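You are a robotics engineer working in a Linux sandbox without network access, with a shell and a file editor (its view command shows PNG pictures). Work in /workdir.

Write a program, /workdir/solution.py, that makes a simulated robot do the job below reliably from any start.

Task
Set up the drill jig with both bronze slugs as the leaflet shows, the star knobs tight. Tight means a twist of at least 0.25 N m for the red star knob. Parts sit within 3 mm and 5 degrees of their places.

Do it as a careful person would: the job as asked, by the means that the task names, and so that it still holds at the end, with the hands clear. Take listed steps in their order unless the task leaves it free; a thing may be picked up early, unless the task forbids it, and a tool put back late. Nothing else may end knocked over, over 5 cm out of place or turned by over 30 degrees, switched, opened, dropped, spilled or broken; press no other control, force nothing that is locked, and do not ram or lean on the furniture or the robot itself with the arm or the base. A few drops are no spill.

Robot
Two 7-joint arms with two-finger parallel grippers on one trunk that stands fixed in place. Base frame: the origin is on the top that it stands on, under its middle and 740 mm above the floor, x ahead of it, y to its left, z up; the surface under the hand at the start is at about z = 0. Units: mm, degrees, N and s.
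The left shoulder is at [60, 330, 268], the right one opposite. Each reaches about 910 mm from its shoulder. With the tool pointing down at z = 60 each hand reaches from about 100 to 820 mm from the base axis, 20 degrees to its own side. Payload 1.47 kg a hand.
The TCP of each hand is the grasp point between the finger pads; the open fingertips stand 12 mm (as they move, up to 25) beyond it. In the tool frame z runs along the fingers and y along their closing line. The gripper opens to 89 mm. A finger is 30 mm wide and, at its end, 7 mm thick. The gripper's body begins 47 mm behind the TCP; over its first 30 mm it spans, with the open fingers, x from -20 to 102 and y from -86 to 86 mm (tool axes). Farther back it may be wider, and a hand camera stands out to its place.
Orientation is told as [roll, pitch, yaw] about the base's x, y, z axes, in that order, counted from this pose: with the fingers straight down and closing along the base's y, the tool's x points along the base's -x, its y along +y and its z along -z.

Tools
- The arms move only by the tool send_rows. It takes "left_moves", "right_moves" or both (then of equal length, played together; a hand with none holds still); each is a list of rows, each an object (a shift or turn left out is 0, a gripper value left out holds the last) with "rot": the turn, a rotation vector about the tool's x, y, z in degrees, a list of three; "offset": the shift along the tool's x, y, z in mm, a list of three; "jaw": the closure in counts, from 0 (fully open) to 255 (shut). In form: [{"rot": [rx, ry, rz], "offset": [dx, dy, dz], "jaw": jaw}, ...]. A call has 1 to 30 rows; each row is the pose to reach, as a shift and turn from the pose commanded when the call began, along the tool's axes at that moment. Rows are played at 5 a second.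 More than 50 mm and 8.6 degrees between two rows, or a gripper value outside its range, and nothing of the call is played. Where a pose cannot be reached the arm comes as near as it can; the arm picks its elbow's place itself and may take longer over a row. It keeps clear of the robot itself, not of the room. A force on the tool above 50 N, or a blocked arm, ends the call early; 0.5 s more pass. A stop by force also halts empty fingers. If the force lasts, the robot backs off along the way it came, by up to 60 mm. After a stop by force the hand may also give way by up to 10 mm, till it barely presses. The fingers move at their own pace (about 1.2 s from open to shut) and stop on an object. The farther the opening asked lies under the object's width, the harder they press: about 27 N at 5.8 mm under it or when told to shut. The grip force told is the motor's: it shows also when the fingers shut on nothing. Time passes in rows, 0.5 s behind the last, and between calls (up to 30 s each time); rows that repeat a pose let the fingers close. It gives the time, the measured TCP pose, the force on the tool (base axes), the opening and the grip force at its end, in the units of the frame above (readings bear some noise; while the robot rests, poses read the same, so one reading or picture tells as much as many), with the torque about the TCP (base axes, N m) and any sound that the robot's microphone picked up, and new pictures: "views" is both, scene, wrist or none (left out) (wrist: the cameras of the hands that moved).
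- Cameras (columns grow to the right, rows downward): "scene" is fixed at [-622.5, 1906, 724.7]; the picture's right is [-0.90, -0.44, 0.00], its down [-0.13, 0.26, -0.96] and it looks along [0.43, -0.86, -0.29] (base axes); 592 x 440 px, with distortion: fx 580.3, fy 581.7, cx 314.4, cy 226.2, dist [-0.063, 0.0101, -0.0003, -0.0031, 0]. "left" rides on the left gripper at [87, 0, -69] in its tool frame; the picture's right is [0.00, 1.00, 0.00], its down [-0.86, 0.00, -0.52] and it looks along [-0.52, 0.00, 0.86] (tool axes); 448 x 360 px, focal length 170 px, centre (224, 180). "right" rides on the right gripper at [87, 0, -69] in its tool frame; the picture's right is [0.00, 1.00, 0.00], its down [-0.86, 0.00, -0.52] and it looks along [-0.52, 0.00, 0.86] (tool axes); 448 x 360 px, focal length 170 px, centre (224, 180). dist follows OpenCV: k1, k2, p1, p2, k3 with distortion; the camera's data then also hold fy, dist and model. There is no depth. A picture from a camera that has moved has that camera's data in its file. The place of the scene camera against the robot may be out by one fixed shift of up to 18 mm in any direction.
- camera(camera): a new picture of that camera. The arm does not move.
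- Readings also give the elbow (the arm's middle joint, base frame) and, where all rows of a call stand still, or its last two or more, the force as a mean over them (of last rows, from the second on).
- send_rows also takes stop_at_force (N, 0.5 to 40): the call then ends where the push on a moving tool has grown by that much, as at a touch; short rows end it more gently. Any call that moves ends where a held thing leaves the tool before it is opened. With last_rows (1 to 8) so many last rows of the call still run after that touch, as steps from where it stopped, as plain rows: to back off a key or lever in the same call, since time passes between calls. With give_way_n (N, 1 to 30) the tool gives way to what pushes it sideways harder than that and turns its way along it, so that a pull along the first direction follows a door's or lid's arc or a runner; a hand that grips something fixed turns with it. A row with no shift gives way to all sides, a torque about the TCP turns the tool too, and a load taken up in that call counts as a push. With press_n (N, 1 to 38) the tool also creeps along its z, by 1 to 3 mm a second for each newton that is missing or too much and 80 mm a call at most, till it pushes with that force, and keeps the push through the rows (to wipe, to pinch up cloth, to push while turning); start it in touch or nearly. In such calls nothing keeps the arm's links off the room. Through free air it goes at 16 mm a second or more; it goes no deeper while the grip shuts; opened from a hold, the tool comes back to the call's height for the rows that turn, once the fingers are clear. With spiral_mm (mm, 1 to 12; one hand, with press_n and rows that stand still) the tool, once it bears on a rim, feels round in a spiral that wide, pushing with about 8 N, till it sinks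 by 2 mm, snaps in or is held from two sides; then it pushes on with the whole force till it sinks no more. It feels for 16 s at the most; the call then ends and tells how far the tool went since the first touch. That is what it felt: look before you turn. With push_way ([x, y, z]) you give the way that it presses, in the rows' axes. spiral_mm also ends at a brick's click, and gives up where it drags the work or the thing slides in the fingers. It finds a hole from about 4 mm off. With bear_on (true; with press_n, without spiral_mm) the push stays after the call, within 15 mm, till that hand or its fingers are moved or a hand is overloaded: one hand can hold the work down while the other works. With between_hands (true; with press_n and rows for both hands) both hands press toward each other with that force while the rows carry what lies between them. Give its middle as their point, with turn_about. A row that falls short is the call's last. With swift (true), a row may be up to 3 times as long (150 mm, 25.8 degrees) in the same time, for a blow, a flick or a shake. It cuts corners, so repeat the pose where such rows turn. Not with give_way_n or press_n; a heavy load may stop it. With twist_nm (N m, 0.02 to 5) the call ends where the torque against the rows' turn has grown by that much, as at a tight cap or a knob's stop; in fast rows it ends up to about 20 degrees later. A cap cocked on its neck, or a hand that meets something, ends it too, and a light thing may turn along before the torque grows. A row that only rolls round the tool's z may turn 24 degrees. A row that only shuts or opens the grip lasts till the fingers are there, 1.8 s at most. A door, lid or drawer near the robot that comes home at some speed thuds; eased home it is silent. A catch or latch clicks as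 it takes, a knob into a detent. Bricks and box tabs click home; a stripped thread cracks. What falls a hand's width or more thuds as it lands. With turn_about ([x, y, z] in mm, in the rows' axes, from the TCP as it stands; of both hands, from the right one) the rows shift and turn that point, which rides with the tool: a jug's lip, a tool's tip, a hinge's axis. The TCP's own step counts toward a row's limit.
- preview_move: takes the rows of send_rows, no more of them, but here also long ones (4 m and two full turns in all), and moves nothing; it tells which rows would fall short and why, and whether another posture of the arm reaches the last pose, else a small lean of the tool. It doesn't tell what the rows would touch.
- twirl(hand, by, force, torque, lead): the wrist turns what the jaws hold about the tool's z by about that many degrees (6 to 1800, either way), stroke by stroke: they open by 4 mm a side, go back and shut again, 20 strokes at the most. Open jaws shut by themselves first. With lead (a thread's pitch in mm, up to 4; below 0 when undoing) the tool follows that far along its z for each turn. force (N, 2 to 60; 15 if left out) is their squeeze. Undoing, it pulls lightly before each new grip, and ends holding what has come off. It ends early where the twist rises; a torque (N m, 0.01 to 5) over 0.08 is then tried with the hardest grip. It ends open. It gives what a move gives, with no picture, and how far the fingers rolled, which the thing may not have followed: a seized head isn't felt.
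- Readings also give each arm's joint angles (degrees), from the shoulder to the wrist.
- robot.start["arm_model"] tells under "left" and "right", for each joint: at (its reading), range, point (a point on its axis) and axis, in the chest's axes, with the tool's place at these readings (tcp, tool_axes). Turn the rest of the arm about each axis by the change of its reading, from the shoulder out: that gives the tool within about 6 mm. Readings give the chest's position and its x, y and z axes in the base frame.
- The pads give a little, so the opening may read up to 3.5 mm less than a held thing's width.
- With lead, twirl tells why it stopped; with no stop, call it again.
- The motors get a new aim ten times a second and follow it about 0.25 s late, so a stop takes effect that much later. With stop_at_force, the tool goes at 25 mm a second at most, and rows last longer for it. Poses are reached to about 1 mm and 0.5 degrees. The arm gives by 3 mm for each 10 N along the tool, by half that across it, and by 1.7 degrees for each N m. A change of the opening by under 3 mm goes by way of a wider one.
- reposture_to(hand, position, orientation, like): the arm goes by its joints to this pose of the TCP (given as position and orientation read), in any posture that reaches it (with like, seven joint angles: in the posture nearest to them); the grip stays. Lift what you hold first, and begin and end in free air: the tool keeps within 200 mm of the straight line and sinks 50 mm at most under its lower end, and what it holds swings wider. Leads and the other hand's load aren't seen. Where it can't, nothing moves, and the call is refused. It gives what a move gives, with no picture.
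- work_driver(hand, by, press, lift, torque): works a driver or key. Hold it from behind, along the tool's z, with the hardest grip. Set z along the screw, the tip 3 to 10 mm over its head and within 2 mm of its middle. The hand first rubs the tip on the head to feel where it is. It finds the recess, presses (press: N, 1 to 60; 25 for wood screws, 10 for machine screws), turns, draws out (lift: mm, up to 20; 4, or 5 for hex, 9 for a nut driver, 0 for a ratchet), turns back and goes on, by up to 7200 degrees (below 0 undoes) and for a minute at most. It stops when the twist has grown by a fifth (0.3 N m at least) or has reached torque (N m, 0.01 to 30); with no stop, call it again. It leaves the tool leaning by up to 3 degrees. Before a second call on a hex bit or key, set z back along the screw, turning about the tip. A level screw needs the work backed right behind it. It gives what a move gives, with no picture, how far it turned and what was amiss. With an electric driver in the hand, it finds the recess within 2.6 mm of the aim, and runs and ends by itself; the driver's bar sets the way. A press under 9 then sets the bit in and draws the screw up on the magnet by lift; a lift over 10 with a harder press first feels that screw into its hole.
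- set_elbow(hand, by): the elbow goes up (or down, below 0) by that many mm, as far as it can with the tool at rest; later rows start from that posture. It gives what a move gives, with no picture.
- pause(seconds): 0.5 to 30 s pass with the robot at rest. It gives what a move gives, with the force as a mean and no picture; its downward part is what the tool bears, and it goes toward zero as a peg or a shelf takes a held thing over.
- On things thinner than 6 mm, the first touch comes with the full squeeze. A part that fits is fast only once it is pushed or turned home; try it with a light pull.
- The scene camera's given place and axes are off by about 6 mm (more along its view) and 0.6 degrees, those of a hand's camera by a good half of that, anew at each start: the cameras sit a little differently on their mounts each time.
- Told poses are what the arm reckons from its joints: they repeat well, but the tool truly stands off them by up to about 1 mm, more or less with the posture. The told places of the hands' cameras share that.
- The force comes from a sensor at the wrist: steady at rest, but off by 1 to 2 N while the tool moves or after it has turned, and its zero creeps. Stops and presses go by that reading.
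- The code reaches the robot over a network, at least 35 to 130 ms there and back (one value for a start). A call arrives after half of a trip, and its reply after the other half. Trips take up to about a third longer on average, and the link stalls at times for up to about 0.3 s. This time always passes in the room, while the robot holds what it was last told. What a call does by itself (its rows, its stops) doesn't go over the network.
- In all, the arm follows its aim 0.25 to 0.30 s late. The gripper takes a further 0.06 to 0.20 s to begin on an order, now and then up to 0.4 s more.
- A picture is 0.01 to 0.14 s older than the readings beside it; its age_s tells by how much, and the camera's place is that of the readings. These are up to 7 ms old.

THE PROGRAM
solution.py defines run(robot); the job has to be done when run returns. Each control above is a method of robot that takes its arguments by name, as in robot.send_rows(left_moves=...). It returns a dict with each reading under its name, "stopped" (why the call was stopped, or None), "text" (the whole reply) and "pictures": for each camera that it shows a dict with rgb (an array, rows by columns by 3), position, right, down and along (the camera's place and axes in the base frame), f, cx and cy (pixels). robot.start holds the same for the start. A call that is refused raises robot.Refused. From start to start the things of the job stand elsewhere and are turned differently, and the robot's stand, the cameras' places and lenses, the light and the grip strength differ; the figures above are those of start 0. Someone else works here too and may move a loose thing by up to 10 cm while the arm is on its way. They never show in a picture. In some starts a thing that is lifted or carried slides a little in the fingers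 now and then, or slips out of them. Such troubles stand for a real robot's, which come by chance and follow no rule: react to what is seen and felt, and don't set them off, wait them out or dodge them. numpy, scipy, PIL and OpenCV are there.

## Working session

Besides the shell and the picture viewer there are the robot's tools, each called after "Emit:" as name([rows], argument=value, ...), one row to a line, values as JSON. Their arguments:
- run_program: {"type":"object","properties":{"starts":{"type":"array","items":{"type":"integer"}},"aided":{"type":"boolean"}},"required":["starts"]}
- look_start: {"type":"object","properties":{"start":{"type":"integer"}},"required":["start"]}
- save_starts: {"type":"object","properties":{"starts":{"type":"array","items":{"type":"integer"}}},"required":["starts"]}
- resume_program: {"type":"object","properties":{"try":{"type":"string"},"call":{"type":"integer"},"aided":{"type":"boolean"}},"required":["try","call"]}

Start 0 reads:
time_s: 0.0
left_position: [399.2, 234.9, 336.7]
left_orientation: [-0.1, -0.1, 0.0]
left_force: [0.0, 0.0, 0.0]
left_torque: [0.0, 0.0, 0.0]
left_gripper_width: 88.8
left_gripper_force: 0.1
left_joint angles: [82.9, -42.1, -46.0, 121.1, -28.9, 90.8, -135.2]
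left_elbow: [76.1, 503.1, 510.0]
right_position: [386.5, -63.3, 300.9]
right_orientation: [0.0, 0.0, 0.0]
right_force: [0.0, 0.0, 0.0]
right_torque: [0.0, 0.0, 0.0]
right_gripper_width: 88.8
right_gripper_force: 0.0
right_joint angles: [37.7, -11.2, 1.4, 116.9, 0.3, 74.3, -141.0]
right_elbow: [54.9, -332.1, 566.1]
chest position: [0.1, -0.1, 268.0]
chest axes: [[1.0, 0.0, 0.0], [0.0, 1.0, 0.0], [0.0, 0.0, 1.0]]
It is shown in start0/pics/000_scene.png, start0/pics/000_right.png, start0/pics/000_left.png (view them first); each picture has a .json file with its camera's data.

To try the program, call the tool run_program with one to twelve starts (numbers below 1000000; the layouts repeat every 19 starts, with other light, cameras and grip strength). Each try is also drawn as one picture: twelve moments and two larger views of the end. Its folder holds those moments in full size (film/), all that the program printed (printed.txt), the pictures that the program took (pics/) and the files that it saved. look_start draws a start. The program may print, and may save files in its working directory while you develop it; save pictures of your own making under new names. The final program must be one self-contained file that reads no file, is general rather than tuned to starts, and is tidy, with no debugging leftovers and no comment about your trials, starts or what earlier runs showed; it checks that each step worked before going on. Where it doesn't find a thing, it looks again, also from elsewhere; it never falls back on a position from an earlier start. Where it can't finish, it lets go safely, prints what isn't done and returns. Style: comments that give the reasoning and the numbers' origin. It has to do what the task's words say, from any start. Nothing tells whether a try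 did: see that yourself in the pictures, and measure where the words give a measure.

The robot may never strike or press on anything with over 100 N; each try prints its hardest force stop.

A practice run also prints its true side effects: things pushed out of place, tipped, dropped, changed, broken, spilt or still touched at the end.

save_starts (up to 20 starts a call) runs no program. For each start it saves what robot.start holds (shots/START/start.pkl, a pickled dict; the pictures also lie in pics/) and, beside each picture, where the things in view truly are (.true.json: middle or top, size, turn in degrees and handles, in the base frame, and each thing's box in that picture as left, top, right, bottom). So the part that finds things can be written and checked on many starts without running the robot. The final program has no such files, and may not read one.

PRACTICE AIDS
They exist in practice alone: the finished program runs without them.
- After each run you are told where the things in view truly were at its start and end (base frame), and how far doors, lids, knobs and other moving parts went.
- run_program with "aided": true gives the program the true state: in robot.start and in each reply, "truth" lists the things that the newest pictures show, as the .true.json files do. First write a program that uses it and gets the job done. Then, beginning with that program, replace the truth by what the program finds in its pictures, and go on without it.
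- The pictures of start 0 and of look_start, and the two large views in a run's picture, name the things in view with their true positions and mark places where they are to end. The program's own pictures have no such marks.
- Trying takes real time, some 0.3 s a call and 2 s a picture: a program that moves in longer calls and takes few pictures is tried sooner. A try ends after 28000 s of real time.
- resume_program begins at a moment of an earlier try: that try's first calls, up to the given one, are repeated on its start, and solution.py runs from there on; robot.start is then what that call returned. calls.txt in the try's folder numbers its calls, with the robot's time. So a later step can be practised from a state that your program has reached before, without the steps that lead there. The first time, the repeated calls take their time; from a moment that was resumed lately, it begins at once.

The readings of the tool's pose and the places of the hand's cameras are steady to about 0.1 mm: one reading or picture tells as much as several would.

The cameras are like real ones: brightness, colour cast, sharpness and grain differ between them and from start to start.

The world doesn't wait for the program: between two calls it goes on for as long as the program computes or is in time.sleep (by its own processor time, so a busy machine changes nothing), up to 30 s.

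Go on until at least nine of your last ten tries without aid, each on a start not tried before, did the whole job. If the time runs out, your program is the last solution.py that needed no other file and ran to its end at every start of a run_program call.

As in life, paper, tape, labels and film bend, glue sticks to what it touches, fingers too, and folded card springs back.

```bash
cd /workdir; ls -laR . | head -50; cat start0/pics/*.json; nproc; python3 -c "import cv2, scipy, numpy; print(cv2.__version__, scipy.__version__, numpy.__version__)"
```

```text
.:
total 16
drwxr-xr-x  4 agent agent 4096 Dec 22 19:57 .
drwxr-xr-x 22 root  root  4096 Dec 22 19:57 ..
drwxr-xr-x  2 agent agent 4096 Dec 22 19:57 pics
drwxr-xr-x  3 agent agent 4096 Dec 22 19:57 start0

./pics:
total 8
drwxr-xr-x 2 agent agent 4096 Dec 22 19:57 .
drwxr-xr-x 4 agent agent 4096 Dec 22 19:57 ..

./start0:
total 12
drwxr-xr-x 3 agent agent 4096 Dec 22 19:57 .
drwxr-xr-x 4 agent agent 4096 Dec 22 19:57 ..
drwxr-xr-x 2 agent agent 4096 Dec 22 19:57 pics

./start0/pics:
total 872
drwxr-xr-x 2 agent agent   4096 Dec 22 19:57 .
drwxr-xr-x 3 agent agent   4096 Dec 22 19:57 ..
-rw-r--r-- 1 agent agent    191 Jan  1  1970 000_left.json
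-rw-r--r-- 1 agent agent 225667 Jan  1  1970 000_left.png
-rw-r--r-- 1 agent agent    188 Jan  1  1970 000_right.json
-rw-r--r-- 1 agent agent 242200 Jan  1  1970 000_right.png
-rw-r--r-- 1 agent agent    274 Jan  1  1970 000_scene.json
-rw-r--r-- 1 agent agent 394468 Jan  1  1970 000_scene.png
{"position": [312.5, 233.8, 405.7], "right": [0.001, 1.0, -0.0005], "down": [0.8559, -0.0006, 0.5172], "along": [0.5172, -0.001, -0.8559], "f": 169.6, "cx": 224.0, "cy": 180.0, "age_s": 0.04}{"position": [300.2, -61.8, 369.4], "right": [0.0015, 1.0, 0.001], "down": [0.8564, -0.0019, 0.5163], "along": [0.5163, 0.0, -0.8564], "f": 169.6, "cx": 224.0, "cy": 180.0, "age_s": 0.029}{"position": [-622.5, 1906.0, 724.7], "right": [-0.896, -0.444, 0.0], "down": [-0.1268, 0.256, -0.9583], "along": [0.4255, -0.8587, -0.2857], "f": 580.3, "cx": 314.4, "cy": 226.2, "fy": 581.7, "dist": [-0.063, 0.0101, -0.0003, -0.0031, 0], "model": "radial", "age_s": 0.016}2
4.12.0 1.16.1 2.3.5
```

View /workdir/start0/pics/000_scene.png

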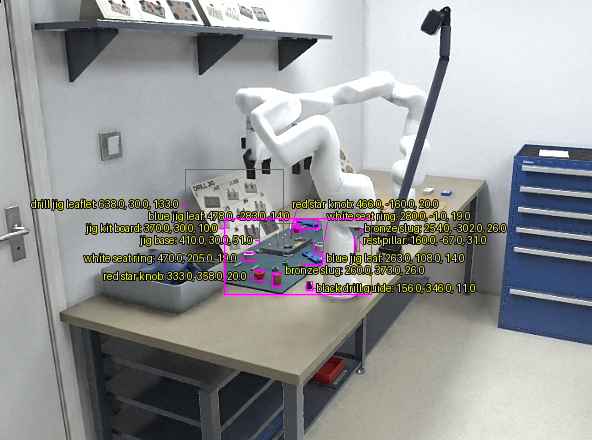

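View /workdir/start0/pics/000_right.png

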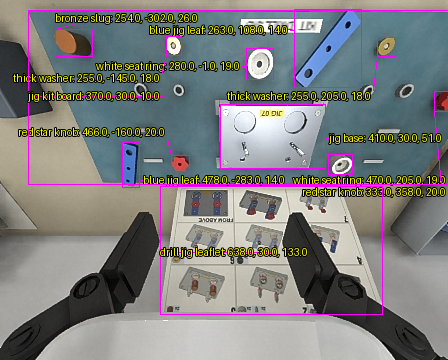

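View /workdir/start0/pics/000_left.png

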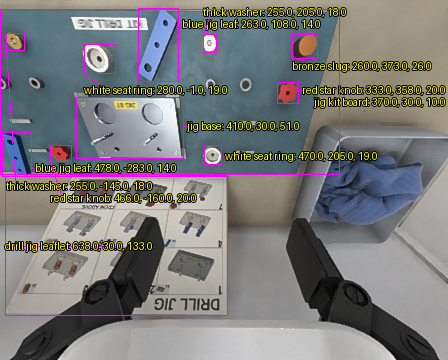

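Emit:
save_starts(starts=[0,1,2,3,4,5,6,7,8,9,10,11,12,13,14,15,16,17,18])

```text
shots/0: start.pkl, pics/000_scene.true.json, pics/000_right.true.json, pics/000_left.true.json
shots/1: start.pkl, pics/000_scene.true.json, pics/000_right.true.json, pics/000_left.true.json
shots/2: start.pkl, pics/000_scene.true.json, pics/000_right.true.json, pics/000_left.true.json
shots/3: start.pkl, pics/000_scene.true.json, pics/000_right.true.json, pics/000_left.true.json
shots/4: start.pkl, pics/000_scene.true.json, pics/000_right.true.json, pics/000_left.true.json
shots/5: start.pkl, pics/000_scene.true.json, pics/000_right.true.json, pics/000_left.true.json
shots/6: start.pkl, pics/000_scene.true.json, pics/000_right.true.json, pics/000_left.true.json
shots/7: start.pkl, pics/000_scene.true.json, pics/000_right.true.json, pics/000_left.true.json
shots/8: start.pkl, pics/000_scene.true.json, pics/000_right.true.json, pics/000_left.true.json
shots/9: start.pkl, pics/000_scene.true.json, pics/000_right.true.json, pics/000_left.true.json
shots/10: start.pkl, pics/000_scene.true.json, pics/000_right.true.json, pics/000_left.true.json
shots/11: start.pkl, pics/000_scene.true.json, pics/000_right.true.json, pics/000_left.true.json
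shots/12: start.pkl, pics/000_scene.true.json, pics/000_right.true.json, pics/000_left.true.json
shots/13: start.pkl, pics/000_scene.true.json, pics/000_right.true.json, pics/000_left.true.json
shots/14: start.pkl, pics/000_scene.true.json, pics/000_right.true.json, pics/000_left.true.json
shots/15: start.pkl, pics/000_scene.true.json, pics/000_right.true.json, pics/000_left.true.json
shots/16: start.pkl, pics/000_scene.true.json, pics/000_right.true.json, pics/000_left.true.json
shots/17: start.pkl, pics/000_scene.true.json, pics/000_right.true.json, pics/000_left.true.json
shots/18: start.pkl, pics/000_scene.true.json, pics/000_right.true.json, pics/000_left.true.json
```

Emit:
look_start(start=1)

```text
time_s: 0.0
left_position: [362.3, 288.8, 350.3]
left_orientation: [0.0, 0.0, 0.1]
left_force: [0.0, 0.0, 0.0]
left_torque: [0.0, 0.0, 0.0]
left_gripper_width: 88.8
left_gripper_force: 0.1
left_joint angles: [64.5, -45.8, -35.6, 125.4, -24.7, 94.0, -143.8]
left_elbow: [9.9, 506.0, 503.2]
right_position: [383.7, -77.4, 343.3]
right_orientation: [0.0, 0.0, 0.0]
right_force: [0.0, 0.0, 0.0]
right_torque: [0.0, 0.0, 0.0]
right_gripper_width: 88.8
right_gripper_force: 0.1
right_joint angles: [42.6, -13.2, -4.0, 111.9, -0.9, 81.3, -141.2]
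right_elbow: [51.0, -343.9, 565.2]
chest position: [-0.1, -0.1, 268.0]
chest axes: [[1.0, 0.0004, 0.0], [-0.0004, 1.0, 0.0], [0.0, 0.0, 1.0]]
pictures: runs/002_start1/pics/000_scene.png, runs/002_start1/pics/000_right.png, runs/002_start1/pics/000_left.png
```

```bash
cd /workdir; ls -R shots/0; cat shots/0/pics/000_right.true.json; echo; cat shots/0/pics/000_scene.true.json; echo; python3 -c "
import pickle
s=pickle.load(open('shots/0/start.pkl','rb'))
for k,v in s.items():
    if k=='pictures':
        for c,p in v.items(): print(c,{a:(b if a!='rgb' else b.shape) for a,b in p.items()})
    else: print(k,':',v)
"
```

```text
shots/0:
pics
start.pkl

shots/0/pics:
000_left.json
000_left.png
000_left.true.json
000_right.json
000_right.png
000_right.true.json
000_scene.json
000_scene.png
000_scene.true.json
{"time_s": 0.0, "things": [{"name": "white seat ring", "centre": [470.0, 205.0, 19.0], "size": [42.0, 42.0, 22.0], "yaw": -90.0, "tilt": 0, "foot_top_z": [8.0, 30.0], "box": [328, 154, 352, 174]}, {"name": "bronze slug", "centre": [260.0, 373.0, 26.0], "size": [30.0, 30.0, 36.0], "yaw": 111.0, "tilt": 0, "foot_top_z": [8.0, 44.0]}, {"name": "rest pillar", "centre": [160.0, -67.0, 31.0], "size": [18.0, 18.0, 62.0], "yaw": -48.0, "tilt": 0, "foot_top_z": [0.0, 62.0]}, {"name": "blue jig leaf", "centre": [263.0, 108.0, 14.0], "size": [28.0, 110.0, 12.0], "yaw": 55.0, "tilt": 0, "foot_top_z": [8.0, 20.0], "box": [294, 9, 361, 87]}, {"name": "black drill guide", "centre": [156.0, 346.0, 11.0], "size": [22.0, 22.0, 22.0], "yaw": -37.0, "tilt": 180, "foot_top_z": [0.0, 22.0]}, {"name": "thick washer", "centre": [255.0, 205.0, 18.0], "size": [24.0, 24.0, 5.0], "yaw": -90.0, "tilt": 0, "foot_top_z": [15.0, 20.0], "box": [377, 37, 395, 56]}, {"name": "white seat ring", "centre":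 [280.0, -1.0, 19.0], "size": [42.0, 42.0, 22.0], "yaw": -134.0, "tilt": 0, "foot_top_z": [8.0, 30.0], "box": [246, 48, 273, 79]}, {"name": "bronze slug", "centre": [254.0, -302.0, 26.0], "size": [30.0, 30.0, 36.0], "yaw": -147.0, "tilt": 0, "foot_top_z": [8.0, 44.0], "box": [55, 29, 92, 56]}, {"name": "blue jig leaf", "centre": [478.0, -283.0, 14.0], "size": [28.0, 110.0, 12.0], "yaw": -108.0, "tilt": 0, "foot_top_z": [8.0, 20.0], "box": [122, 142, 139, 187]}, {"name": "thick washer", "centre": [255.0, -145.0, 18.0], "size": [24.0, 24.0, 5.0], "yaw": -90.0, "tilt": 0, "foot_top_z": [15.0, 20.0], "box": [166, 36, 181, 55]}, {"name": "red star knob", "centre": [333.0, 358.0, 20.0], "size": [37.0, 32.0, 23.0], "yaw": -7.0, "tilt": 0, "foot_top_z": [8.0, 31.0], "box": [434, 91, 448, 111]}, {"name": "red star knob", "centre": [466.0, -160.0, 20.0], "size": [37.0, 32.0, 23.0], "yaw": -155.0, "tilt": 0, "foot_top_z": [8.0, 31.0], "box": [171, 155, 189, 171]}, {"name": "jig base", "centre": [410.0, 30.0, 51.0], "size": [200.0, 130.0, 85.0], "yaw": -90.0, "tilt": 0, "foot_top_z": [8.0, 93.0], "box": [220, 104, 325, 168]}, {"name": "jig kit board", "centre": [370.0, 30.0, 10.0], "size": [800.0, 320.0, 20.0], "yaw": -90.0, "tilt": 0, "foot_top_z": [0.0, 20.0], "box": [28, 10, 448, 184]}, {"name": "drill jig leaflet", "centre": [638.0, 30.0, 133.0], "size": [420.0, 193.0, 265.0], "yaw": -90.0, "tilt": 0, "foot_top_z": [0.0, 265.0], "box": [160, 186, 382, 314]}]}
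{"time_s": 0.0, "things": [{"name": "white seat ring", "centre": [470.0, 205.0, 19.0], "size": [42.0, 42.0, 22.0], "yaw": -90.0, "tilt": 0, "foot_top_z": [8.0, 30.0], "box": [243, 252, 255, 260]}, {"name": "bronze slug", "centre": [260.0, 373.0, 26.0], "size": [30.0, 30.0, 36.0], "yaw": 111.0, "tilt": 0, "foot_top_z": [8.0, 44.0], "box": [272, 272, 281, 286]}, {"name": "rest pillar", "centre": [160.0, -67.0, 31.0], "size": [18.0, 18.0, 62.0], "yaw": -48.0, "tilt": 0, "foot_top_z": [0.0, 62.0], "box": [354, 235, 359, 251]}, {"name": "blue jig leaf", "centre": [263.0, 108.0, 14.0], "size": [28.0, 110.0, 12.0], "yaw": 55.0, "tilt": 0, "foot_top_z": [8.0, 20.0], "box": [301, 251, 322, 264]}, {"name": "black drill guide", "centre": [156.0, 346.0, 11.0], "size": [22.0, 22.0, 22.0], "yaw": -37.0, "tilt": 180, "foot_top_z": [0.0, 22.0], "box": [306, 281, 312, 290]}, {"name": "thick washer", "centre": [255.0, 205.0, 18.0], "size": [24.0, 24.0, 5.0], "yaw": -90.0, "tilt": 0, "foot_top_z": [15.0, 20.0]}, {"name": "white seat ring", "centre": [280.0, -1.0, 19.0], "size": [42.0, 42.0, 22.0], "yaw": -134.0, "tilt": 0, "foot_top_z": [8.0, 30.0], "box": [314, 243, 323, 252]}, {"name": "bronze slug", "centre": [254.0, -302.0, 26.0], "size": [30.0, 30.0, 36.0], "yaw": -147.0, "tilt": 0, "foot_top_z": [8.0, 44.0], "box": [353, 227, 360, 231]}, {"name": "blue jig leaf", "centre": [478.0, -283.0, 14.0], "size": [28.0, 110.0, 12.0], "yaw": -108.0, "tilt": 0, "foot_top_z": [8.0, 20.0], "box": [296, 219, 318, 228]}, {"name": "thick washer", "centre": [255.0, -145.0, 18.0], "size": [24.0, 24.0, 5.0], "yaw": -90.0, "tilt": 0, "foot_top_z": [15.0, 20.0]}, {"name": "red star knob", "centre": [333.0, 358.0, 20.0], "size": [37.0, 32.0, 23.0], "yaw": -7.0, "tilt": 0, "foot_top_z": [8.0, 31.0], "box":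 [253, 270, 265, 280]}, {"name": "red star knob", "centre": [466.0, -160.0, 20.0], "size": [37.0, 32.0, 23.0], "yaw": -155.0, "tilt": 0, "foot_top_z": [8.0, 31.0], "box": [292, 226, 300, 233]}, {"name": "jig base", "centre": [410.0, 30.0, 51.0], "size": [200.0, 130.0, 85.0], "yaw": -90.0, "tilt": 0, "foot_top_z": [8.0, 93.0], "box": [259, 223, 313, 257]}, {"name": "jig kit board", "centre": [370.0, 30.0, 10.0], "size": [800.0, 320.0, 20.0], "yaw": -90.0, "tilt": 0, "foot_top_z": [0.0, 20.0], "box": [224, 218, 371, 294]}, {"name": "drill jig leaflet", "centre": [638.0, 30.0, 133.0], "size": [420.0, 193.0, 265.0], "yaw": -90.0, "tilt": 0, "foot_top_z": [0.0, 265.0], "box": [185, 169, 283, 261]}]}
stopped : None
text : time_s: 0.0
left_position: [399.2, 234.9, 336.7]
left_orientation: [-0.1, -0.1, 0.0]
left_force: [0.0, 0.0, 0.0]
left_torque: [0.0, 0.0, 0.0]
left_gripper_width: 88.8
left_gripper_force: 0.1
left_joint angles: [82.9, -42.1, -46.0, 121.1, -28.9, 90.8, -135.2]
left_elbow: [76.1, 503.1, 510.0]
right_position: [386.5, -63.3, 300.9]
right_orientation: [0.0, 0.0, 0.0]
right_force: [0.0, 0.0, 0.0]
right_torque: [0.0, 0.0, 0.0]
right_gripper_width: 88.8
right_gripper_force: 0.0
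right_joint angles: [37.7, -11.2, 1.4, 116.9, 0.3, 74.3, -141.0]
right_elbow: [54.9, -332.1, 566.1]
chest position: [0.1, -0.1, 268.0]
chest axes: [[1.0, 0.0, 0.0], [0.0, 1.0, 0.0], [0.0, 0.0, 1.0]]
time_s : 0.0
left_position : [399.2, 234.9, 336.7]
left_orientation : [-0.1, -0.1, 0.0]
left_force : [0.0, 0.0, 0.0]
left_torque : [0.0, 0.0, 0.0]
left_gripper_width : 88.8
left_gripper_force : 0.1
left_joint angles : [82.9, -42.1, -46.0, 121.1, -28.9, 90.8, -135.2]
left_elbow : [76.1, 503.1, 510.0]
right_position : [386.5, -63.3, 300.9]
right_orientation : [0.0, 0.0, 0.0]
right_force : [0.0, 0.0, 0.0]
right_torque : [0.0, 0.0, 0.0]
right_gripper_width : 88.8
right_gripper_force : 0.0
right_joint angles : [37.7, -11.2, 1.4, 116.9, 0.3, 74.3, -141.0]
right_elbow : [54.9, -332.1, 566.1]
chest position : [0.1, -0.1, 268.0]
chest axes : [[1.0, 0.0, 0.0], [0.0, 1.0, 0.0], [0.0, 0.0, 1.0]]
scene {'position': array([-622.5, 1906. ,  724.7]), 'right': array([-0.896, -0.444,  0.   ]), 'down': array([-0.1268,  0.256 , -0.9583]), 'along': array([ 0.4255, -0.8587, -0.2857]), 'f': 580.3, 'cx': 314.4, 'cy': 226.2, 'fy': 581.7, 'dist': array([-0.063 ,  0.0101, -0.0003, -0.0031,  0.    ]), 'model': 'radial', 'age_s': 0.016, 'rgb': (440, 592, 3)}
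right {'position': array([300.2, -61.8, 369.4]), 'right': array([0.0015, 1.    , 0.001 ]), 'down': array([ 0.8564, -0.0019,  0.5163]), 'along': array([ 0.5163,  0.    , -0.8564]), 'f': 169.6, 'cx': 224.0, 'cy': 180.0, 'age_s': 0.029, 'rgb': (360, 448, 3)}
left {'position': array([312.5, 233.8, 405.7]), 'right': array([ 1.e-03,  1.e+00, -5.e-04]), 'down': array([ 8.559e-01, -6.000e-04,  5.172e-01]), 'along': array([ 0.5172, -0.001 , -0.8559]), 'f': 169.6, 'cx': 224.0, 'cy': 180.0, 'age_s': 0.04, 'rgb': (360, 448, 3)}
arm_model : {'left': {'at': [82.88, -42.12, -46.02, 121.07, -28.86, 90.82, -135.15], 'range': [[-175.0, 175.0], [-116.0, 118.0], [-175.0, 175.0], [-3.0, 181.0], [-175.0, 175.0], [-95.0, 178.0], [-175.0, 175.0]], 'point': [[60.0, 330.0, 0.0], [60.0, 330.0, 0.0], [35.6, 525.0, 217.4], [76.5, 502.9, 241.8], [345.0, 288.7, 315.2], [345.0, 288.7, 315.2], [399.0, 235.0, 218.3]], 'axis': [[0.0, 0.0, -1.0], [0.9923, 0.1239, 0.0], [0.0831, -0.6656, -0.7417], [0.6229, 0.6157, -0.4826], [-0.7091, 0.7049, -0.0161], [0.705, 0.7092, 0.0], [-0.0013, 0.0013, 1.0]], 'slides': [False, False, False, False, False, False, False], 'tcp': [399.2, 234.8, 68.5], 'tool_axes': [[-1.0, -0.0003, -0.0013], [-0.0003, 1.0, -0.0013], [0.0013, -0.0013, -1.0]]}, 'right': {'at': [37.7, -11.17, 1.41, 116.86, 0.27, 74.3, -140.98], 'range': [[-175.0, 175.0], [-116.0, 118.0], [-175.0, 175.0], [-3.0, 181.0], [-175.0, 175.0], [-95.0, 178.0], [-175.0, 175.0]], 'point': [[60.0, -330.0, 0.0], [60.0, -330.0, 0.0], [15.1, -364.7, 287.5], [55.0, -332.2, 297.7], [327.3, -111.2, 279.6], [327.3, -111.2, 279.6], [386.4, -63.4, 182.7]], 'axis': [[0.0, 0.0, 1.0], [-0.6115, 0.7912, 0.0], [-0.1533, -0.1185, 0.981], [-0.6304, 0.7762, -0.0048], [0.7481, 0.6059, -0.2704], [-0.6295, 0.777, -0.0003], [0.0003, -0.0001,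 -1.0]], 'slides': [False, False, False, False, False, False, False], 'tcp': [386.4, -63.4, 32.9], 'tool_axes': [[-1.0, 0.0002, -0.0003], [0.0002, 1.0, -0.0001], [0.0003, -0.0001, -1.0]]}}
```

View /workdir/runs/002_start1/pics/000_right.png

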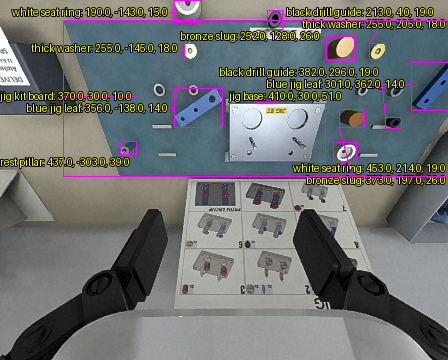

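```bash
cd /workdir; python3 -c "
import json
for s in range(19):
    t=json.load(open(f'shots/{s}/pics/000_scene.true.json'))['things']
    print('== start',s)
    for o in sorted(t,key=lambda o:o['name']):
        print('   ',o['name'][:16].ljust(16),o['centre'],o['yaw'],o['tilt'], o['size'] if s<1 else '', {k:v for k,v in o.items() if k not in ('name','centre','size','yaw','tilt','foot_top_z','box')} or '')
" > /tmp/truth.txt; head -130 /tmp/truth.txt
mkdir -p v; python3 -c "
import pickle,cv2,numpy as np
s=pickle.load(open('shots/0/start.pkl','rb'))
a=[cv2.resize(s['pictures'][c]['rgb'][::-1,::-1],None,fx=2.2,fy=2.2,interpolation=cv2.INTER_CUBIC) for c in ('left','right')]
cv2.imwrite('v/a.png',np.hstack(a)[:,:,::-1])
"
```

```text
== start 0
    black drill guid [156.0, 346.0, 11.0] -37.0 180 [22.0, 22.0, 22.0] 
    blue jig leaf    [263.0, 108.0, 14.0] 55.0 0 [28.0, 110.0, 12.0] 
    blue jig leaf    [478.0, -283.0, 14.0] -108.0 0 [28.0, 110.0, 12.0] 
    bronze slug      [260.0, 373.0, 26.0] 111.0 0 [30.0, 30.0, 36.0] 
    bronze slug      [254.0, -302.0, 26.0] -147.0 0 [30.0, 30.0, 36.0] 
    drill jig leafle [638.0, 30.0, 133.0] -90.0 0 [420.0, 193.0, 265.0] 
    jig base         [410.0, 30.0, 51.0] -90.0 0 [200.0, 130.0, 85.0] 
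    jig kit board    [370.0, 30.0, 10.0] -90.0 0 [800.0, 320.0, 20.0] 
    red star knob    [333.0, 358.0, 20.0] -7.0 0 [37.0, 32.0, 23.0] 
    red star knob    [466.0, -160.0, 20.0] -155.0 0 [37.0, 32.0, 23.0] 
    rest pillar      [160.0, -67.0, 31.0] -48.0 0 [18.0, 18.0, 62.0] 
    thick washer     [255.0, 205.0, 18.0] -90.0 0 [24.0, 24.0, 5.0] 
    thick washer     [255.0, -145.0, 18.0] -90.0 0 [24.0, 24.0, 5.0] 
    white seat ring  [470.0, 205.0, 19.0] -90.0 0 [42.0, 42.0, 22.0] 
    white seat ring  [280.0, -1.0, 19.0] -134.0 0 [42.0, 42.0, 22.0] 
== start 1
    black drill guid [382.0, 296.0, 19.0] -136.0 0  
    black drill guid [213.0, 4.0, 19.0] 172.0 0  
    blue jig leaf    [301.0, 362.0, 14.0] -110.0 0  
    blue jig leaf    [356.0, -138.0, 14.0] -149.0 0  
    bronze slug      [252.0, 128.0, 26.0] -143.0 0  
    bronze slug      [373.0, 197.0, 26.0] 174.0 0  
    jig base         [410.0, 30.0, 51.0] -90.0 0  
    jig kit board    [370.0, 30.0, 10.0] -90.0 0  
    red star knob    [164.0, 150.0, 12.0] 75.0 0  
    red star knob    [84.0, -172.0, 12.0] 20.0 0  
    rest pillar      [114.0, 35.0, 31.0] -116.0 0  
    rest pillar      [437.0, -303.0, 39.0] 61.0 0  
    thick washer     [255.0, 205.0, 18.0] -90.0 0  
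    thick washer     [255.0, -145.0, 18.0] -90.0 0  
    white seat ring  [453.0, 214.0, 19.0] -143.0 0  
    white seat ring  [190.0, -143.0, 15.0] 127.0 12  
== start 2
    black drill guid [326.0, 258.0, 19.0] 100.0 0  
    black drill guid [218.0, -186.0, 19.0] 2.0 0  
    blue jig leaf    [386.0, 309.0, 14.0] -17.0 0  
    blue jig leaf    [481.0, -197.0, 14.0] -156.0 0  
    bronze slug      [509.0, -46.0, 26.0] -61.0 0  
    bronze slug      [178.0, -22.0, 18.0] -3.0 0  
    jig base         [410.0, -20.0, 51.0] -90.0 0  
    jig kit board    [370.0, -20.0, 10.0] -90.0 0  
    red star knob    [187.0, 162.0, 12.0] 111.0 0  
    red star knob    [186.0, -116.0, 14.0] 118.0 57  
    rest pillar      [450.0, 302.0, 39.0] 148.0 0  
    rest pillar      [219.0, -295.0, 39.0] 23.0 0  
    thick washer     [255.0, 155.0, 18.0] -90.0 0  
    thick washer     [255.0, -195.0, 18.0] -90.0 0  
    white seat ring  [278.0, -32.0, 19.0] 42.0 0  
    white seat ring  [283.0, -335.0, 19.0] 153.0 0  
== start 3
    black drill guid [396.0, 240.0, 19.0] -128.0 0  
    black drill guid [321.0, -423.0, 19.0] -114.0 0  
    blue jig leaf    [469.0, 259.0, 18.0] 9.0 4  
    blue jig leaf    [457.0, -374.0, 14.0] -94.0 0  
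    bronze slug      [145.0, 11.0, 18.0] 119.0 0  
    bronze slug      [301.0, -87.0, 26.0] -169.0 0  
    drill jig leafle [638.0, -70.0, 133.0] -90.0 0  
    jig base         [410.0, -70.0, 51.0] -90.0 0  
    jig kit board    [370.0, -70.0, 10.0] -90.0 0  
    red star knob    [253.0, -31.0, 20.0] 78.0 0  
    red star knob    [211.0, -332.0, 20.0] -174.0 0  
    rest pillar      [140.0, -93.0, 31.0] -61.0 0  
    rest pillar      [346.0, -203.0, 39.0] 174.0 0  
    thick washer     [255.0, 105.0, 18.0] -90.0 0  
    thick washer     [255.0, -245.0, 18.0] -90.0 0  
    white seat ring  [165.0, -164.0, 11.0] -162.0 0  
== start 4
    black drill guid [350.0, 306.0, 19.0] 133.0 0  
    black drill guid [179.0, -303.0, 19.0] -39.0 0  
    blue jig leaf    [408.0, 310.0, 17.0] -13.0 15  
    blue jig leaf    [439.0, -347.0, 14.0] 87.0 0  
    bronze slug      [262.0, 330.0, 26.0] 4.0 0  
    bronze slug      [77.0, -158.0, 18.0] -78.0 0  
    drill jig leafle [591.0, -28.0, 133.0] -90.0 0  
    jig base         [360.0, -20.0, 51.0] -90.0 0  
    red star knob    [204.0, -45.0, 20.0] -154.0 0  
    red star knob    [319.0, -310.0, 20.0] -106.0 0  
    rest pillar      [431.0, 226.0, 39.0] -127.0 0  
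    rest pillar      [216.0, 39.0, 39.0] 93.0 0  
    thick washer     [205.0, 155.0, 18.0] -90.0 0  
    thick washer     [205.0, -195.0, 18.0] -90.0 0  
    white seat ring  [453.0, 130.0, 19.0] -78.0 0  
    white seat ring  [243.0, -359.0, 19.0] -155.0 0  
== start 5
    black drill guid [312.0, 120.0, 19.0] -49.0 0  
    blue jig leaf    [541.0, 287.0, 13.0] 111.0 7  
    blue jig leaf    [253.0, -318.0, 14.0] 98.0 0  
    bronze slug      [241.0, 287.0, 26.0] -156.0 0  
    bronze slug      [376.0, -214.0, 26.0] 55.0 0  
    drill jig leafle [638.0, 30.0, 133.0] -90.0 0  
    jig base         [410.0, 30.0, 51.0] -90.0 0  
    jig kit board    [370.0, 30.0, 10.0] -90.0 0  
    red star knob    [439.0, -303.0, 20.0] 135.0 0  
    rest pillar      [303.0, 5.0, 39.0] -116.0 0  
    rest pillar      [148.0, 27.0, 31.0] 82.0 0  
    thick washer     [255.0, 205.0, 18.0] -90.0 0  
    thick washer     [255.0, -145.0, 18.0] -90.0 0  
    white seat ring  [222.0, 72.0, 19.0] -162.0 0  
    white seat ring  [442.0, -136.0, 19.0] 177.0 0  
== start 6
    black drill guid [361.0, 380.0, 19.0] 36.0 0  
    black drill guid [231.0, -298.0, 19.0] 6.0 0  
    blue jig leaf    [476.0, 274.0, 20.0] 136.0 7  
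    blue jig leaf    [502.0, -239.0, 17.0] -112.0 7  
    bronze slug      [296.0, 50.0, 26.0] 154.0 0  
    bronze slug      [396.0, -311.0, 26.0] 177.0 0  
    jig base         [410.0, 30.0, 51.0] -90.0 0  
    jig kit board    [370.0, 30.0, 10.0] -90.0 0  
    red star knob    [215.0, 323.0, 20.0] 88.0 0  
    red star knob    [340.0, -282.0, 20.0] -70.0 0  
    rest pillar      [277.0, 100.0, 39.0] -117.0 0  
    rest pillar      [382.0, -166.0, 39.0] 17.0 0  
    thick washer     [255.0, 205.0, 18.0] -90.0 0  
    thick washer     [255.0, -145.0, 18.0] -90.0 0  
    white seat ring  [213.0, 15.0, 19.0] 55.0 0  
    white seat ring  [254.0, -78.0, 19.0] -65.0 0  
== start 7
    black drill guid [169.0, -11.0, 11.0] -92.0 0  
    black drill guid [511.0, -12.0, 19.0] 69.0 0  
    blue jig leaf    [391.0, 224.0, 18.0] -17.0 4  
    blue jig leaf    [422.0, -203.0, 14.0] -170.0 0  
    bronze slug      [150.0, 260.0, 18.0] 102.0 0  
    bronze slug      [420.0, -297.0, 26.0] -19.0 0  
    drill jig leafle [638.0, 30.0, 133.0] -90.0 0  
    jig base         [410.0, 30.0, 51.0] -90.0 0  
    red star knob    [239.0, 325.0, 20.0] 38.0 0  
    red star knob    [292.0, 2.0, 20.0] 57.0 0  
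    rest pillar      [331.0, -103.0, 39.0] 22.0 0  
    rest pillar      [319.0, 90.0, 39.0] -156.0 0  Traceback (most recent call last):
  File "<string>", line 7, in <module>
    print('   ',o['name'][:16].ljust(16),o['centre'],o['yaw'],o['tilt'], o['size'] if s<1 else '', {k:v for k,v in o.items() if k not in ('name','centre','size','yaw','tilt','foot_top_z','box')} or '')
                                                     ~^^^^^^^
KeyError: 'yaw'
```

View /workdir/v/a.png

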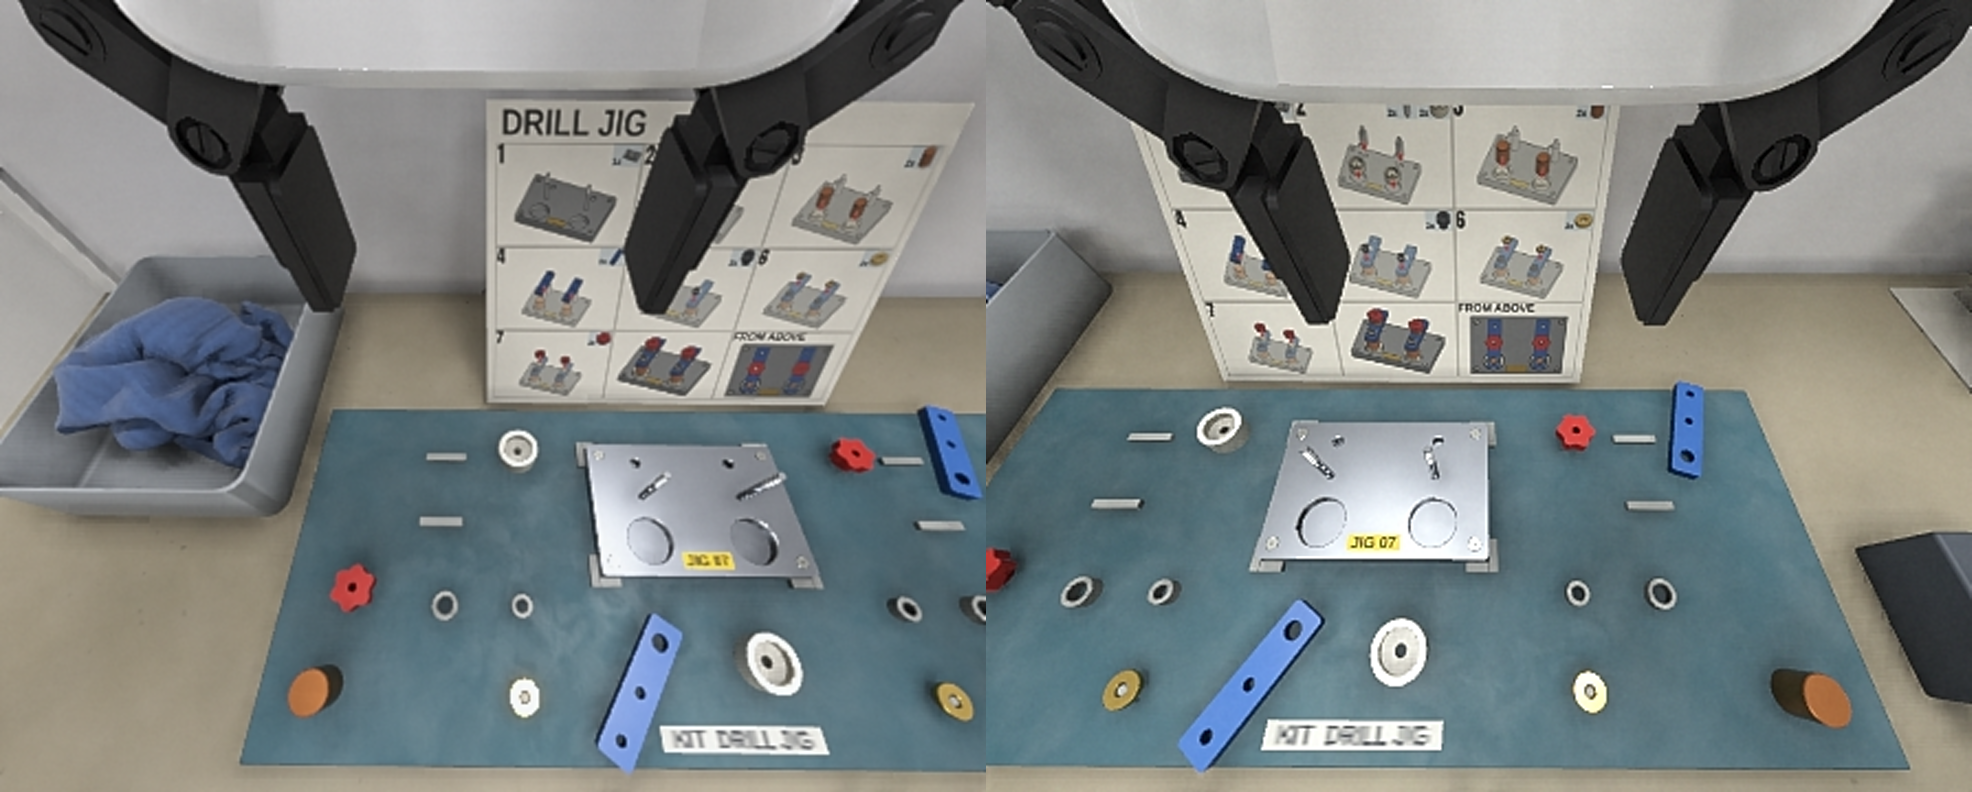

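```bash
cd /workdir; python3 -c "
import json
for s in range(7,19):
    t=json.load(open(f'shots/{s}/pics/000_scene.true.json'))['things']
    print('== start',s)
    for o in sorted(t,key=lambda o:o['name']):
        print('   ',o['name'][:16].ljust(16),o.get('centre'),o.get('yaw'),o.get('tilt'), o['size'] if s<1 else '', {k:v for k,v in o.items() if k not in ('name','centre','size','yaw','tilt','foot_top_z','box')} or '')
"
```

```text
== start 7
    black drill guid [169.0, -11.0, 11.0] -92.0 0  
    black drill guid [511.0, -12.0, 19.0] 69.0 0  
    blue jig leaf    [391.0, 224.0, 18.0] -17.0 4  
    blue jig leaf    [422.0, -203.0, 14.0] -170.0 0  
    bronze slug      [150.0, 260.0, 18.0] 102.0 0  
    bronze slug      [420.0, -297.0, 26.0] -19.0 0  
    drill jig leafle [638.0, 30.0, 133.0] -90.0 0  
    jig base         [410.0, 30.0, 51.0] -90.0 0  
    red star knob    [239.0, 325.0, 20.0] 38.0 0  
    red star knob    [292.0, 2.0, 20.0] 57.0 0  
    rest pillar      [331.0, -103.0, 39.0] 22.0 0  
    rest pillar      [319.0, 90.0, 39.0] -156.0 0  
    thick washer     [255.0, 205.0, 18.0] -90.0 0  
    thick washer     [255.0, -145.0, 18.0] -90.0 0  
    white seat ring  [370.0, 346.0, 19.0] 127.0 0  
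    white seat ring  [245.0, -298.0, 19.0] -9.0 0  
== start 8
    black drill guid [389.0, 102.0, 19.0] 113.0 0  
    black drill guid [262.0, -25.0, 19.0] 64.0 0  
    blue jig leaf    [416.0, 233.0, 18.0] -37.0 16  
    blue jig leaf    [296.0, -414.0, 14.0] -157.0 0  
    bronze slug      [246.0, 236.0, 26.0] -118.0 0  
    bronze slug      [255.0, -81.0, 26.0] -141.0 0  
    drill jig leafle [588.0, -70.0, 133.0] -90.0 0  
    jig base         [360.0, -70.0, 51.0] -90.0 0  
    red star knob    [69.0, 65.0, 12.0] -53.0 0  
    red star knob    [172.0, -395.0, 20.0] -115.0 0  
    rest pillar      [165.0, -125.0, 39.0] 21.0 0  
    rest pillar      [176.0, -65.0, 39.0] -156.0 0  
    thick washer     [205.0, 105.0, 18.0] -90.0 0  
    thick washer     [205.0, -245.0, 18.0] -90.0 0  
    white seat ring  [97.0, -117.0, 11.0] 170.0 0  
    white seat ring  [253.0, -184.0, 19.0] 37.0 0  
== start 9
    black drill guid [278.0, 339.0, 19.0] 142.0 0  
    black drill guid [436.0, -259.0, 19.0] -138.0 0  
    blue jig leaf    [203.0, 317.0, 12.0] -178.0 23  
    blue jig leaf    [238.0, 46.0, 14.0] -154.0 0  
    blue t-shirt     [549.0, 567.0, 50.0] None None  {'corners': [[446.0, 471.0, 19.0], [644.0, 486.0, 9.0], [667.0, 612.0, 14.0], [463.0, 654.0, 72.0]], 'top_z': 145.0, 'own_corners': [[506.0, 468.0, 6.0], [525.0, 500.0, 5.0], [589.0, 470.0, 35.0], [574.0, 470.0, 8.0]], 'lies_open': 0.13, 'neck': [571.0, 625.0, 82.0]}
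    bronze slug      [514.0, 278.0, 26.0] -87.0 0  
    bronze slug      [235.0, -45.0, 26.0] -45.0 0  
    jig base         [410.0, 30.0, 51.0] -90.0 0  
    jig kit board    [370.0, 30.0, 10.0] -90.0 0  
    red star knob    [212.0, 139.0, 20.0] -9.0 0  
    rest pillar      [427.0, 383.0, 39.0] -50.0 0  
    rest pillar      [513.0, 143.0, 39.0] 151.0 0  
    thick washer     [255.0, 205.0, 18.0] -90.0 0  
    thick washer     [255.0, -145.0, 18.0] -90.0 0  
    white seat ring  [412.0, 189.0, 19.0] -66.0 0  
    white seat ring  [357.0, -322.0, 19.0] 39.0 0  
== start 10
    black drill guid [575.0, 298.0, 11.0] 90.0 90  
    black drill guid [497.0, -121.0, 19.0] -71.0 0  
    blue jig leaf    [449.0, 344.0, 18.0] 17.0 4  
    blue jig leaf    [402.0, -158.0, 14.0] 135.0 0  
    bronze slug      [176.0, -40.0, 15.0] -85.0 90  
    bronze slug      [377.0, -305.0, 26.0] -165.0 0  
    jig base         [410.0, 30.0, 51.0] -90.0 0  
    jig kit board    [370.0, 30.0, 10.0] -90.0 0  
    red star knob    [325.0, 246.0, 20.0] -145.0 0  
    red star knob    [256.0, -304.0, 20.0] -156.0 0  
    rest pillar      [205.0, 123.0, 31.0] -1.0 0  
    rest pillar      [140.0, -154.0, 31.0] -28.0 0  
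    thick washer     [255.0, 205.0, 18.0] -90.0 0  
    thick washer     [255.0, -145.0, 18.0] -90.0 0  
    white seat ring  [284.0, 40.0, 19.0] -3.0 0  
    white seat ring  [272.0, -34.0, 19.0] -15.0 0  
== start 11
    black drill guid [405.0, 113.0, 19.0] 57.0 0  
    black drill guid [145.0, -108.0, 11.0] -130.0 0  
    blue jig leaf    [362.0, 269.0, 14.0] -79.0 0  
    blue jig leaf    [377.0, -413.0, 14.0] 98.0 0  
    bronze slug      [276.0, 31.0, 26.0] -39.0 0  
    bronze slug      [162.0, 3.0, 18.0] -31.0 0  
    jig base         [410.0, -70.0, 51.0] -90.0 0  
    jig kit board    [370.0, -70.0, 10.0] -90.0 0  
    red star knob    [153.0, 93.0, 12.0] 149.0 0  
    red star knob    [197.0, -404.0, 14.0] -33.0 57  
    rest pillar      [89.0, 170.0, 31.0] -97.0 0  
    rest pillar      [244.0, -32.0, 39.0] -132.0 0  
    thick washer     [255.0, 105.0, 18.0] -90.0 0  
    thick washer     [255.0, -245.0, 18.0] -90.0 0  
    white seat ring  [498.0, 85.0, 19.0] 153.0 0  
    white seat ring  [412.0, -232.0, 19.0] 3.0 0  
== start 12
    black drill guid [174.0, 180.0, 19.0] 134.0 0  
    black drill guid [243.0, 76.0, 19.0] 40.0 0  
    blue jig leaf    [308.0, 224.0, 14.0] -90.0 0  
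    blue jig leaf    [106.0, -115.0, 6.0] -123.0 0  
    bronze slug      [190.0, 101.0, 26.0] -68.0 0  
    bronze slug      [277.0, -270.0, 26.0] 47.0 0  
    drill jig leafle [588.0, 80.0, 133.0] -90.0 0  
    jig base         [360.0, 80.0, 51.0] -90.0 0  
    red star knob    [231.0, 174.0, 20.0] 69.0 0  
    red star knob    [390.0, -83.0, 20.0] 104.0 0  
    rest pillar      [235.0, -7.0, 39.0] 35.0 0  
    rest pillar      [511.0, -170.0, 9.0] -89.0 90  
    thick washer     [205.0, 255.0, 18.0] -90.0 0  
    thick washer     [205.0, -95.0, 18.0] -90.0 0  
    white seat ring  [146.0, 238.0, 16.0] 119.0 15  
    white seat ring  [413.0, -243.0, 19.0] 53.0 0  
== start 13
    black drill guid [248.0, 57.0, 19.0] 110.0 0  
    black drill guid [200.0, -172.0, 11.0] -174.0 0  
    blue jig leaf    [511.0, 320.0, 16.0] 142.0 7  
    blue jig leaf    [221.0, -303.0, 14.0] -81.0 0  
    bronze slug      [233.0, -24.0, 26.0] 105.0 0  
    bronze slug      [292.0, 132.0, 26.0] -9.0 0  
    drill jig leafle [638.0, 30.0, 133.0] -90.0 0  
    jig base         [410.0, 30.0, 51.0] -90.0 0  
    jig kit board    [370.0, 30.0, 10.0] -90.0 0  
    red star knob    [293.0, -25.0, 20.0] -12.0 0  
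    red star knob    [194.0, -83.0, 14.0] 142.0 57  
    rest pillar      [395.0, -95.0, 39.0] 60.0 0  
    rest pillar      [409.0, 161.0, 39.0] -145.0 0  
    thick washer     [255.0, 205.0, 18.0] -90.0 0  
    thick washer     [255.0, -145.0, 18.0] -90.0 0  
    white seat ring  [429.0, -317.0, 19.0] 31.0 0  
== start 14
    black drill guid [182.0, 43.0, 11.0] 12.0 0  
    blue jig leaf    [262.0, 278.0, 14.0] -176.0 0  
    blue jig leaf    [389.0, -333.0, 18.0] -166.0 17  
    bronze slug      [240.0, -15.0, 26.0] 79.0 0  
    bronze slug      [128.0, -54.0, 18.0] -126.0 0  
    drill jig leafle [638.0, -20.0, 133.0] -90.0 0  
    jig base         [410.0, -20.0, 51.0] -90.0 0  
    jig kit board    [370.0, -20.0, 10.0] -90.0 0  
    red star knob    [440.0, 125.0, 20.0] 58.0 0  
    red star knob    [128.0, -192.0, 12.0] -162.0 0  
    rest pillar      [307.0, 1.0, 39.0] 145.0 0  
    rest pillar      [171.0, -134.0, 31.0] -22.0 0  
    thick washer     [255.0, 155.0, 18.0] -90.0 0  
    thick washer     [255.0, -195.0, 18.0] -90.0 0  
    white seat ring  [359.0, 304.0, 19.0] -124.0 0  
    white seat ring  [233.0, -287.0, 19.0] -17.0 0  
== start 15
    address label    [264.0, -870.0, 75.0] -90.0 0  
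    black drill guid [416.0, -75.0, 19.0] 108.0 0  
    black drill guid [522.0, -657.0, 19.0] 107.0 0  
    blue jig leaf    [397.0, -133.0, 21.0] -95.0 0  
    blue jig leaf    [154.0, -630.0, 6.0] -154.0 0  
    blue t-shirt     [549.0, 167.0, 50.0] None None  {'corners': [[446.0, 71.0, 19.0], [644.0, 86.0, 9.0], [667.0, 212.0, 14.0], [463.0, 254.0, 72.0]], 'top_z': 145.0, 'own_corners': [[506.0, 68.0, 6.0], [525.0, 100.0, 5.0], [589.0, 70.0, 35.0], [574.0, 70.0, 8.0]], 'lies_open': 0.13, 'neck': [571.0, 225.0, 82.0]}
    bronze slug      [370.0, -218.0, 26.0] -48.0 0  
    bronze slug      [224.0, -440.0, 26.0] -43.0 0  
    laundry tub      [555.0, 170.0, 45.0] 180.0 0  
    red star knob    [69.0, -133.0, 12.0] 165.0 0  
    red star knob    [261.0, -327.0, 20.0] -53.0 0  
    rest pillar      [486.0, -72.0, 39.0] -101.0 0  
    rest pillar      [476.0, -556.0, 39.0] -75.0 0  
    thick washer     [255.0, -195.0, 18.0] -90.0 0  
    thick washer     [255.0, -545.0, 18.0] -90.0 0  
    white seat ring  [321.0, -699.0, 19.0] -35.0 0  
== start 16
    black drill guid [273.0, 222.0, 19.0] 48.0 0  
    black drill guid [503.0, -53.0, 19.0] -89.0 0  
    blue jig leaf    [281.0, 23.0, 14.0] 144.0 0  
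    blue jig leaf    [215.0, -127.0, 14.0] -135.0 0  
    bronze slug      [385.0, 232.0, 26.0] -167.0 0  
    bronze slug      [242.0, -410.0, 26.0] -48.0 0  
    drill jig leafle [638.0, -70.0, 133.0] -90.0 0  
    jig base         [410.0, -70.0, 51.0] -90.0 0  
    jig kit board    [370.0, -70.0, 10.0] -90.0 0  
    red star knob    [350.0, -404.0, 20.0] -171.0 0  
    rest pillar      [451.0, 113.0, 39.0] 121.0 0  
    rest pillar      [322.0, -315.0, 40.0] 105.0 0  
    thick washer     [255.0, 105.0, 18.0] -90.0 0  
    thick washer     [255.0, -245.0, 18.0] -90.0 0  
    white seat ring  [466.0, 247.0, 19.0] -133.0 0  
    white seat ring  [367.0, -237.0, 19.0] -60.0 0  
== start 17
    black drill guid [118.0, 34.0, 11.0] 68.0 0  
    black drill guid [175.0, -64.0, 11.0] 77.0 0  
    blue jig leaf    [264.0, 65.0, 14.0] 38.0 0  
    blue jig leaf    [391.0, -228.0, 21.0] -144.0 0  
    bronze slug      [380.0, 357.0, 26.0] -47.0 0  
    bronze slug      [297.0, 158.0, 26.0] 134.0 0  
    jig base         [410.0, 30.0, 51.0] -90.0 0  
    jig kit board    [370.0, 30.0, 10.0] -90.0 0  
    red star knob    [171.0, 19.0, 12.0] -72.0 0  
    red star knob    [283.0, -72.0, 20.0] -104.0 0  
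    rest pillar      [251.0, 336.0, 39.0] 160.0 0  
    rest pillar      [225.0, -27.0, 39.0] -176.0 0  
    thick washer     [255.0, 205.0, 18.0] -90.0 0  
    thick washer     [255.0, -145.0, 18.0] -90.0 0  
    white seat ring  [486.0, 193.0, 19.0] 149.0 0  
    white seat ring  [520.0, -231.0, 19.0] -151.0 0  
== start 18
    black drill guid [96.0, 161.0, 11.0] 123.0 0  
    black drill guid [438.0, -131.0, 19.0] -28.0 0  
    blue jig leaf    [444.0, 339.0, 14.0] 69.0 0  
    blue jig leaf    [271.0, -246.0, 14.0] 90.0 0  
    bronze slug      [277.0, 375.0, 26.0] 62.0 0  
    bronze slug      [296.0, 100.0, 26.0] -50.0 0  
    jig base         [410.0, 30.0, 51.0] -90.0 0  
    jig kit board    [370.0, 30.0, 10.0] -90.0 0  
    red star knob    [150.0, -20.0, 12.0] -23.0 0  
    red star knob    [402.0, -297.0, 20.0] -112.0 0  
    rest pillar      [202.0, 73.0, 31.0] -136.0 0  
    rest pillar      [293.0, 29.0, 39.0] -46.0 0  
    thick washer     [255.0, 205.0, 18.0] -90.0 0  
    thick washer     [255.0, -145.0, 18.0] -90.0 0  
    white seat ring  [216.0, 135.0, 19.0] -99.0 0  
    white seat ring  [325.0, -305.0, 19.0] 55.0 0  
```

```bash
mkdir -p /workdir/dev; cd /workdir; cat > solution.py <<'EOF'
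import numpy as np, pickle
from scipy.spatial.transform import Rotation as Rot
R0=np.diag([-1.,1,-1])
def Rof(o): return Rot.from_euler('xyz',o,degrees=True).as_matrix()@R0
class A:
    def __init__(s,robot):
        s.r=robot; s.last=robot.start; s.n=0; s.shots=[]
    def pose(s,h): return np.array(s.last[h+'_position']),Rof(s.last[h+'_orientation'])
    def go(s,h,p,o,jaw=None,**kw):
        p0,Ra=s.pose(h); Rb=Rof(o)
        d=Ra.T@(np.array(p)-p0); rv=Rot.from_matrix(Ra.T@Rb).as_rotvec(degrees=True)
        n=int(max(1,np.ceil(np.linalg.norm(d)/40),np.ceil(np.linalg.norm(rv)/8)))
        rows=[dict(offset=list(d*(i+1)/n),rot=list(rv*(i+1)/n)) for i in range(n)]
        if jaw is not None:
            for r in rows: r['jaw']=jaw
        s.last=s.r.send_rows(**{h+'_moves':rows},**kw)
        print(s.last['text']); 
        return s.last
    def pic(s,h):
        r=s.r.camera(camera=h); s.shots.append(r['pictures'][h]); print('pic',len(s.shots)-1, list(r.keys()))
def run(robot):
    a=A(robot)
    print(robot.start.get('truth'))
    a.go('left',[350,450,330],[0,0,0])
    for y in (-100,30,160):
        for (x,z) in ((520,130),(560,220)):
            a.go('right',[x,y,z],[0,-35,0]); a.pic('right')
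    a.go('right',[450,30,260],[0,-35,0]); a.pic('right')
    a.go('right',[450,30,160],[0,0,0]); a.pic('right')
    a.go('right',[400,30,130],[0,0,0]); a.pic('right')
    a.go('right',[480,30,150],[0,25,0]); a.pic('right')
    pickle.dump(a.shots,open('shots.pkl','wb'))
EOF
```

```text
(no output)
```

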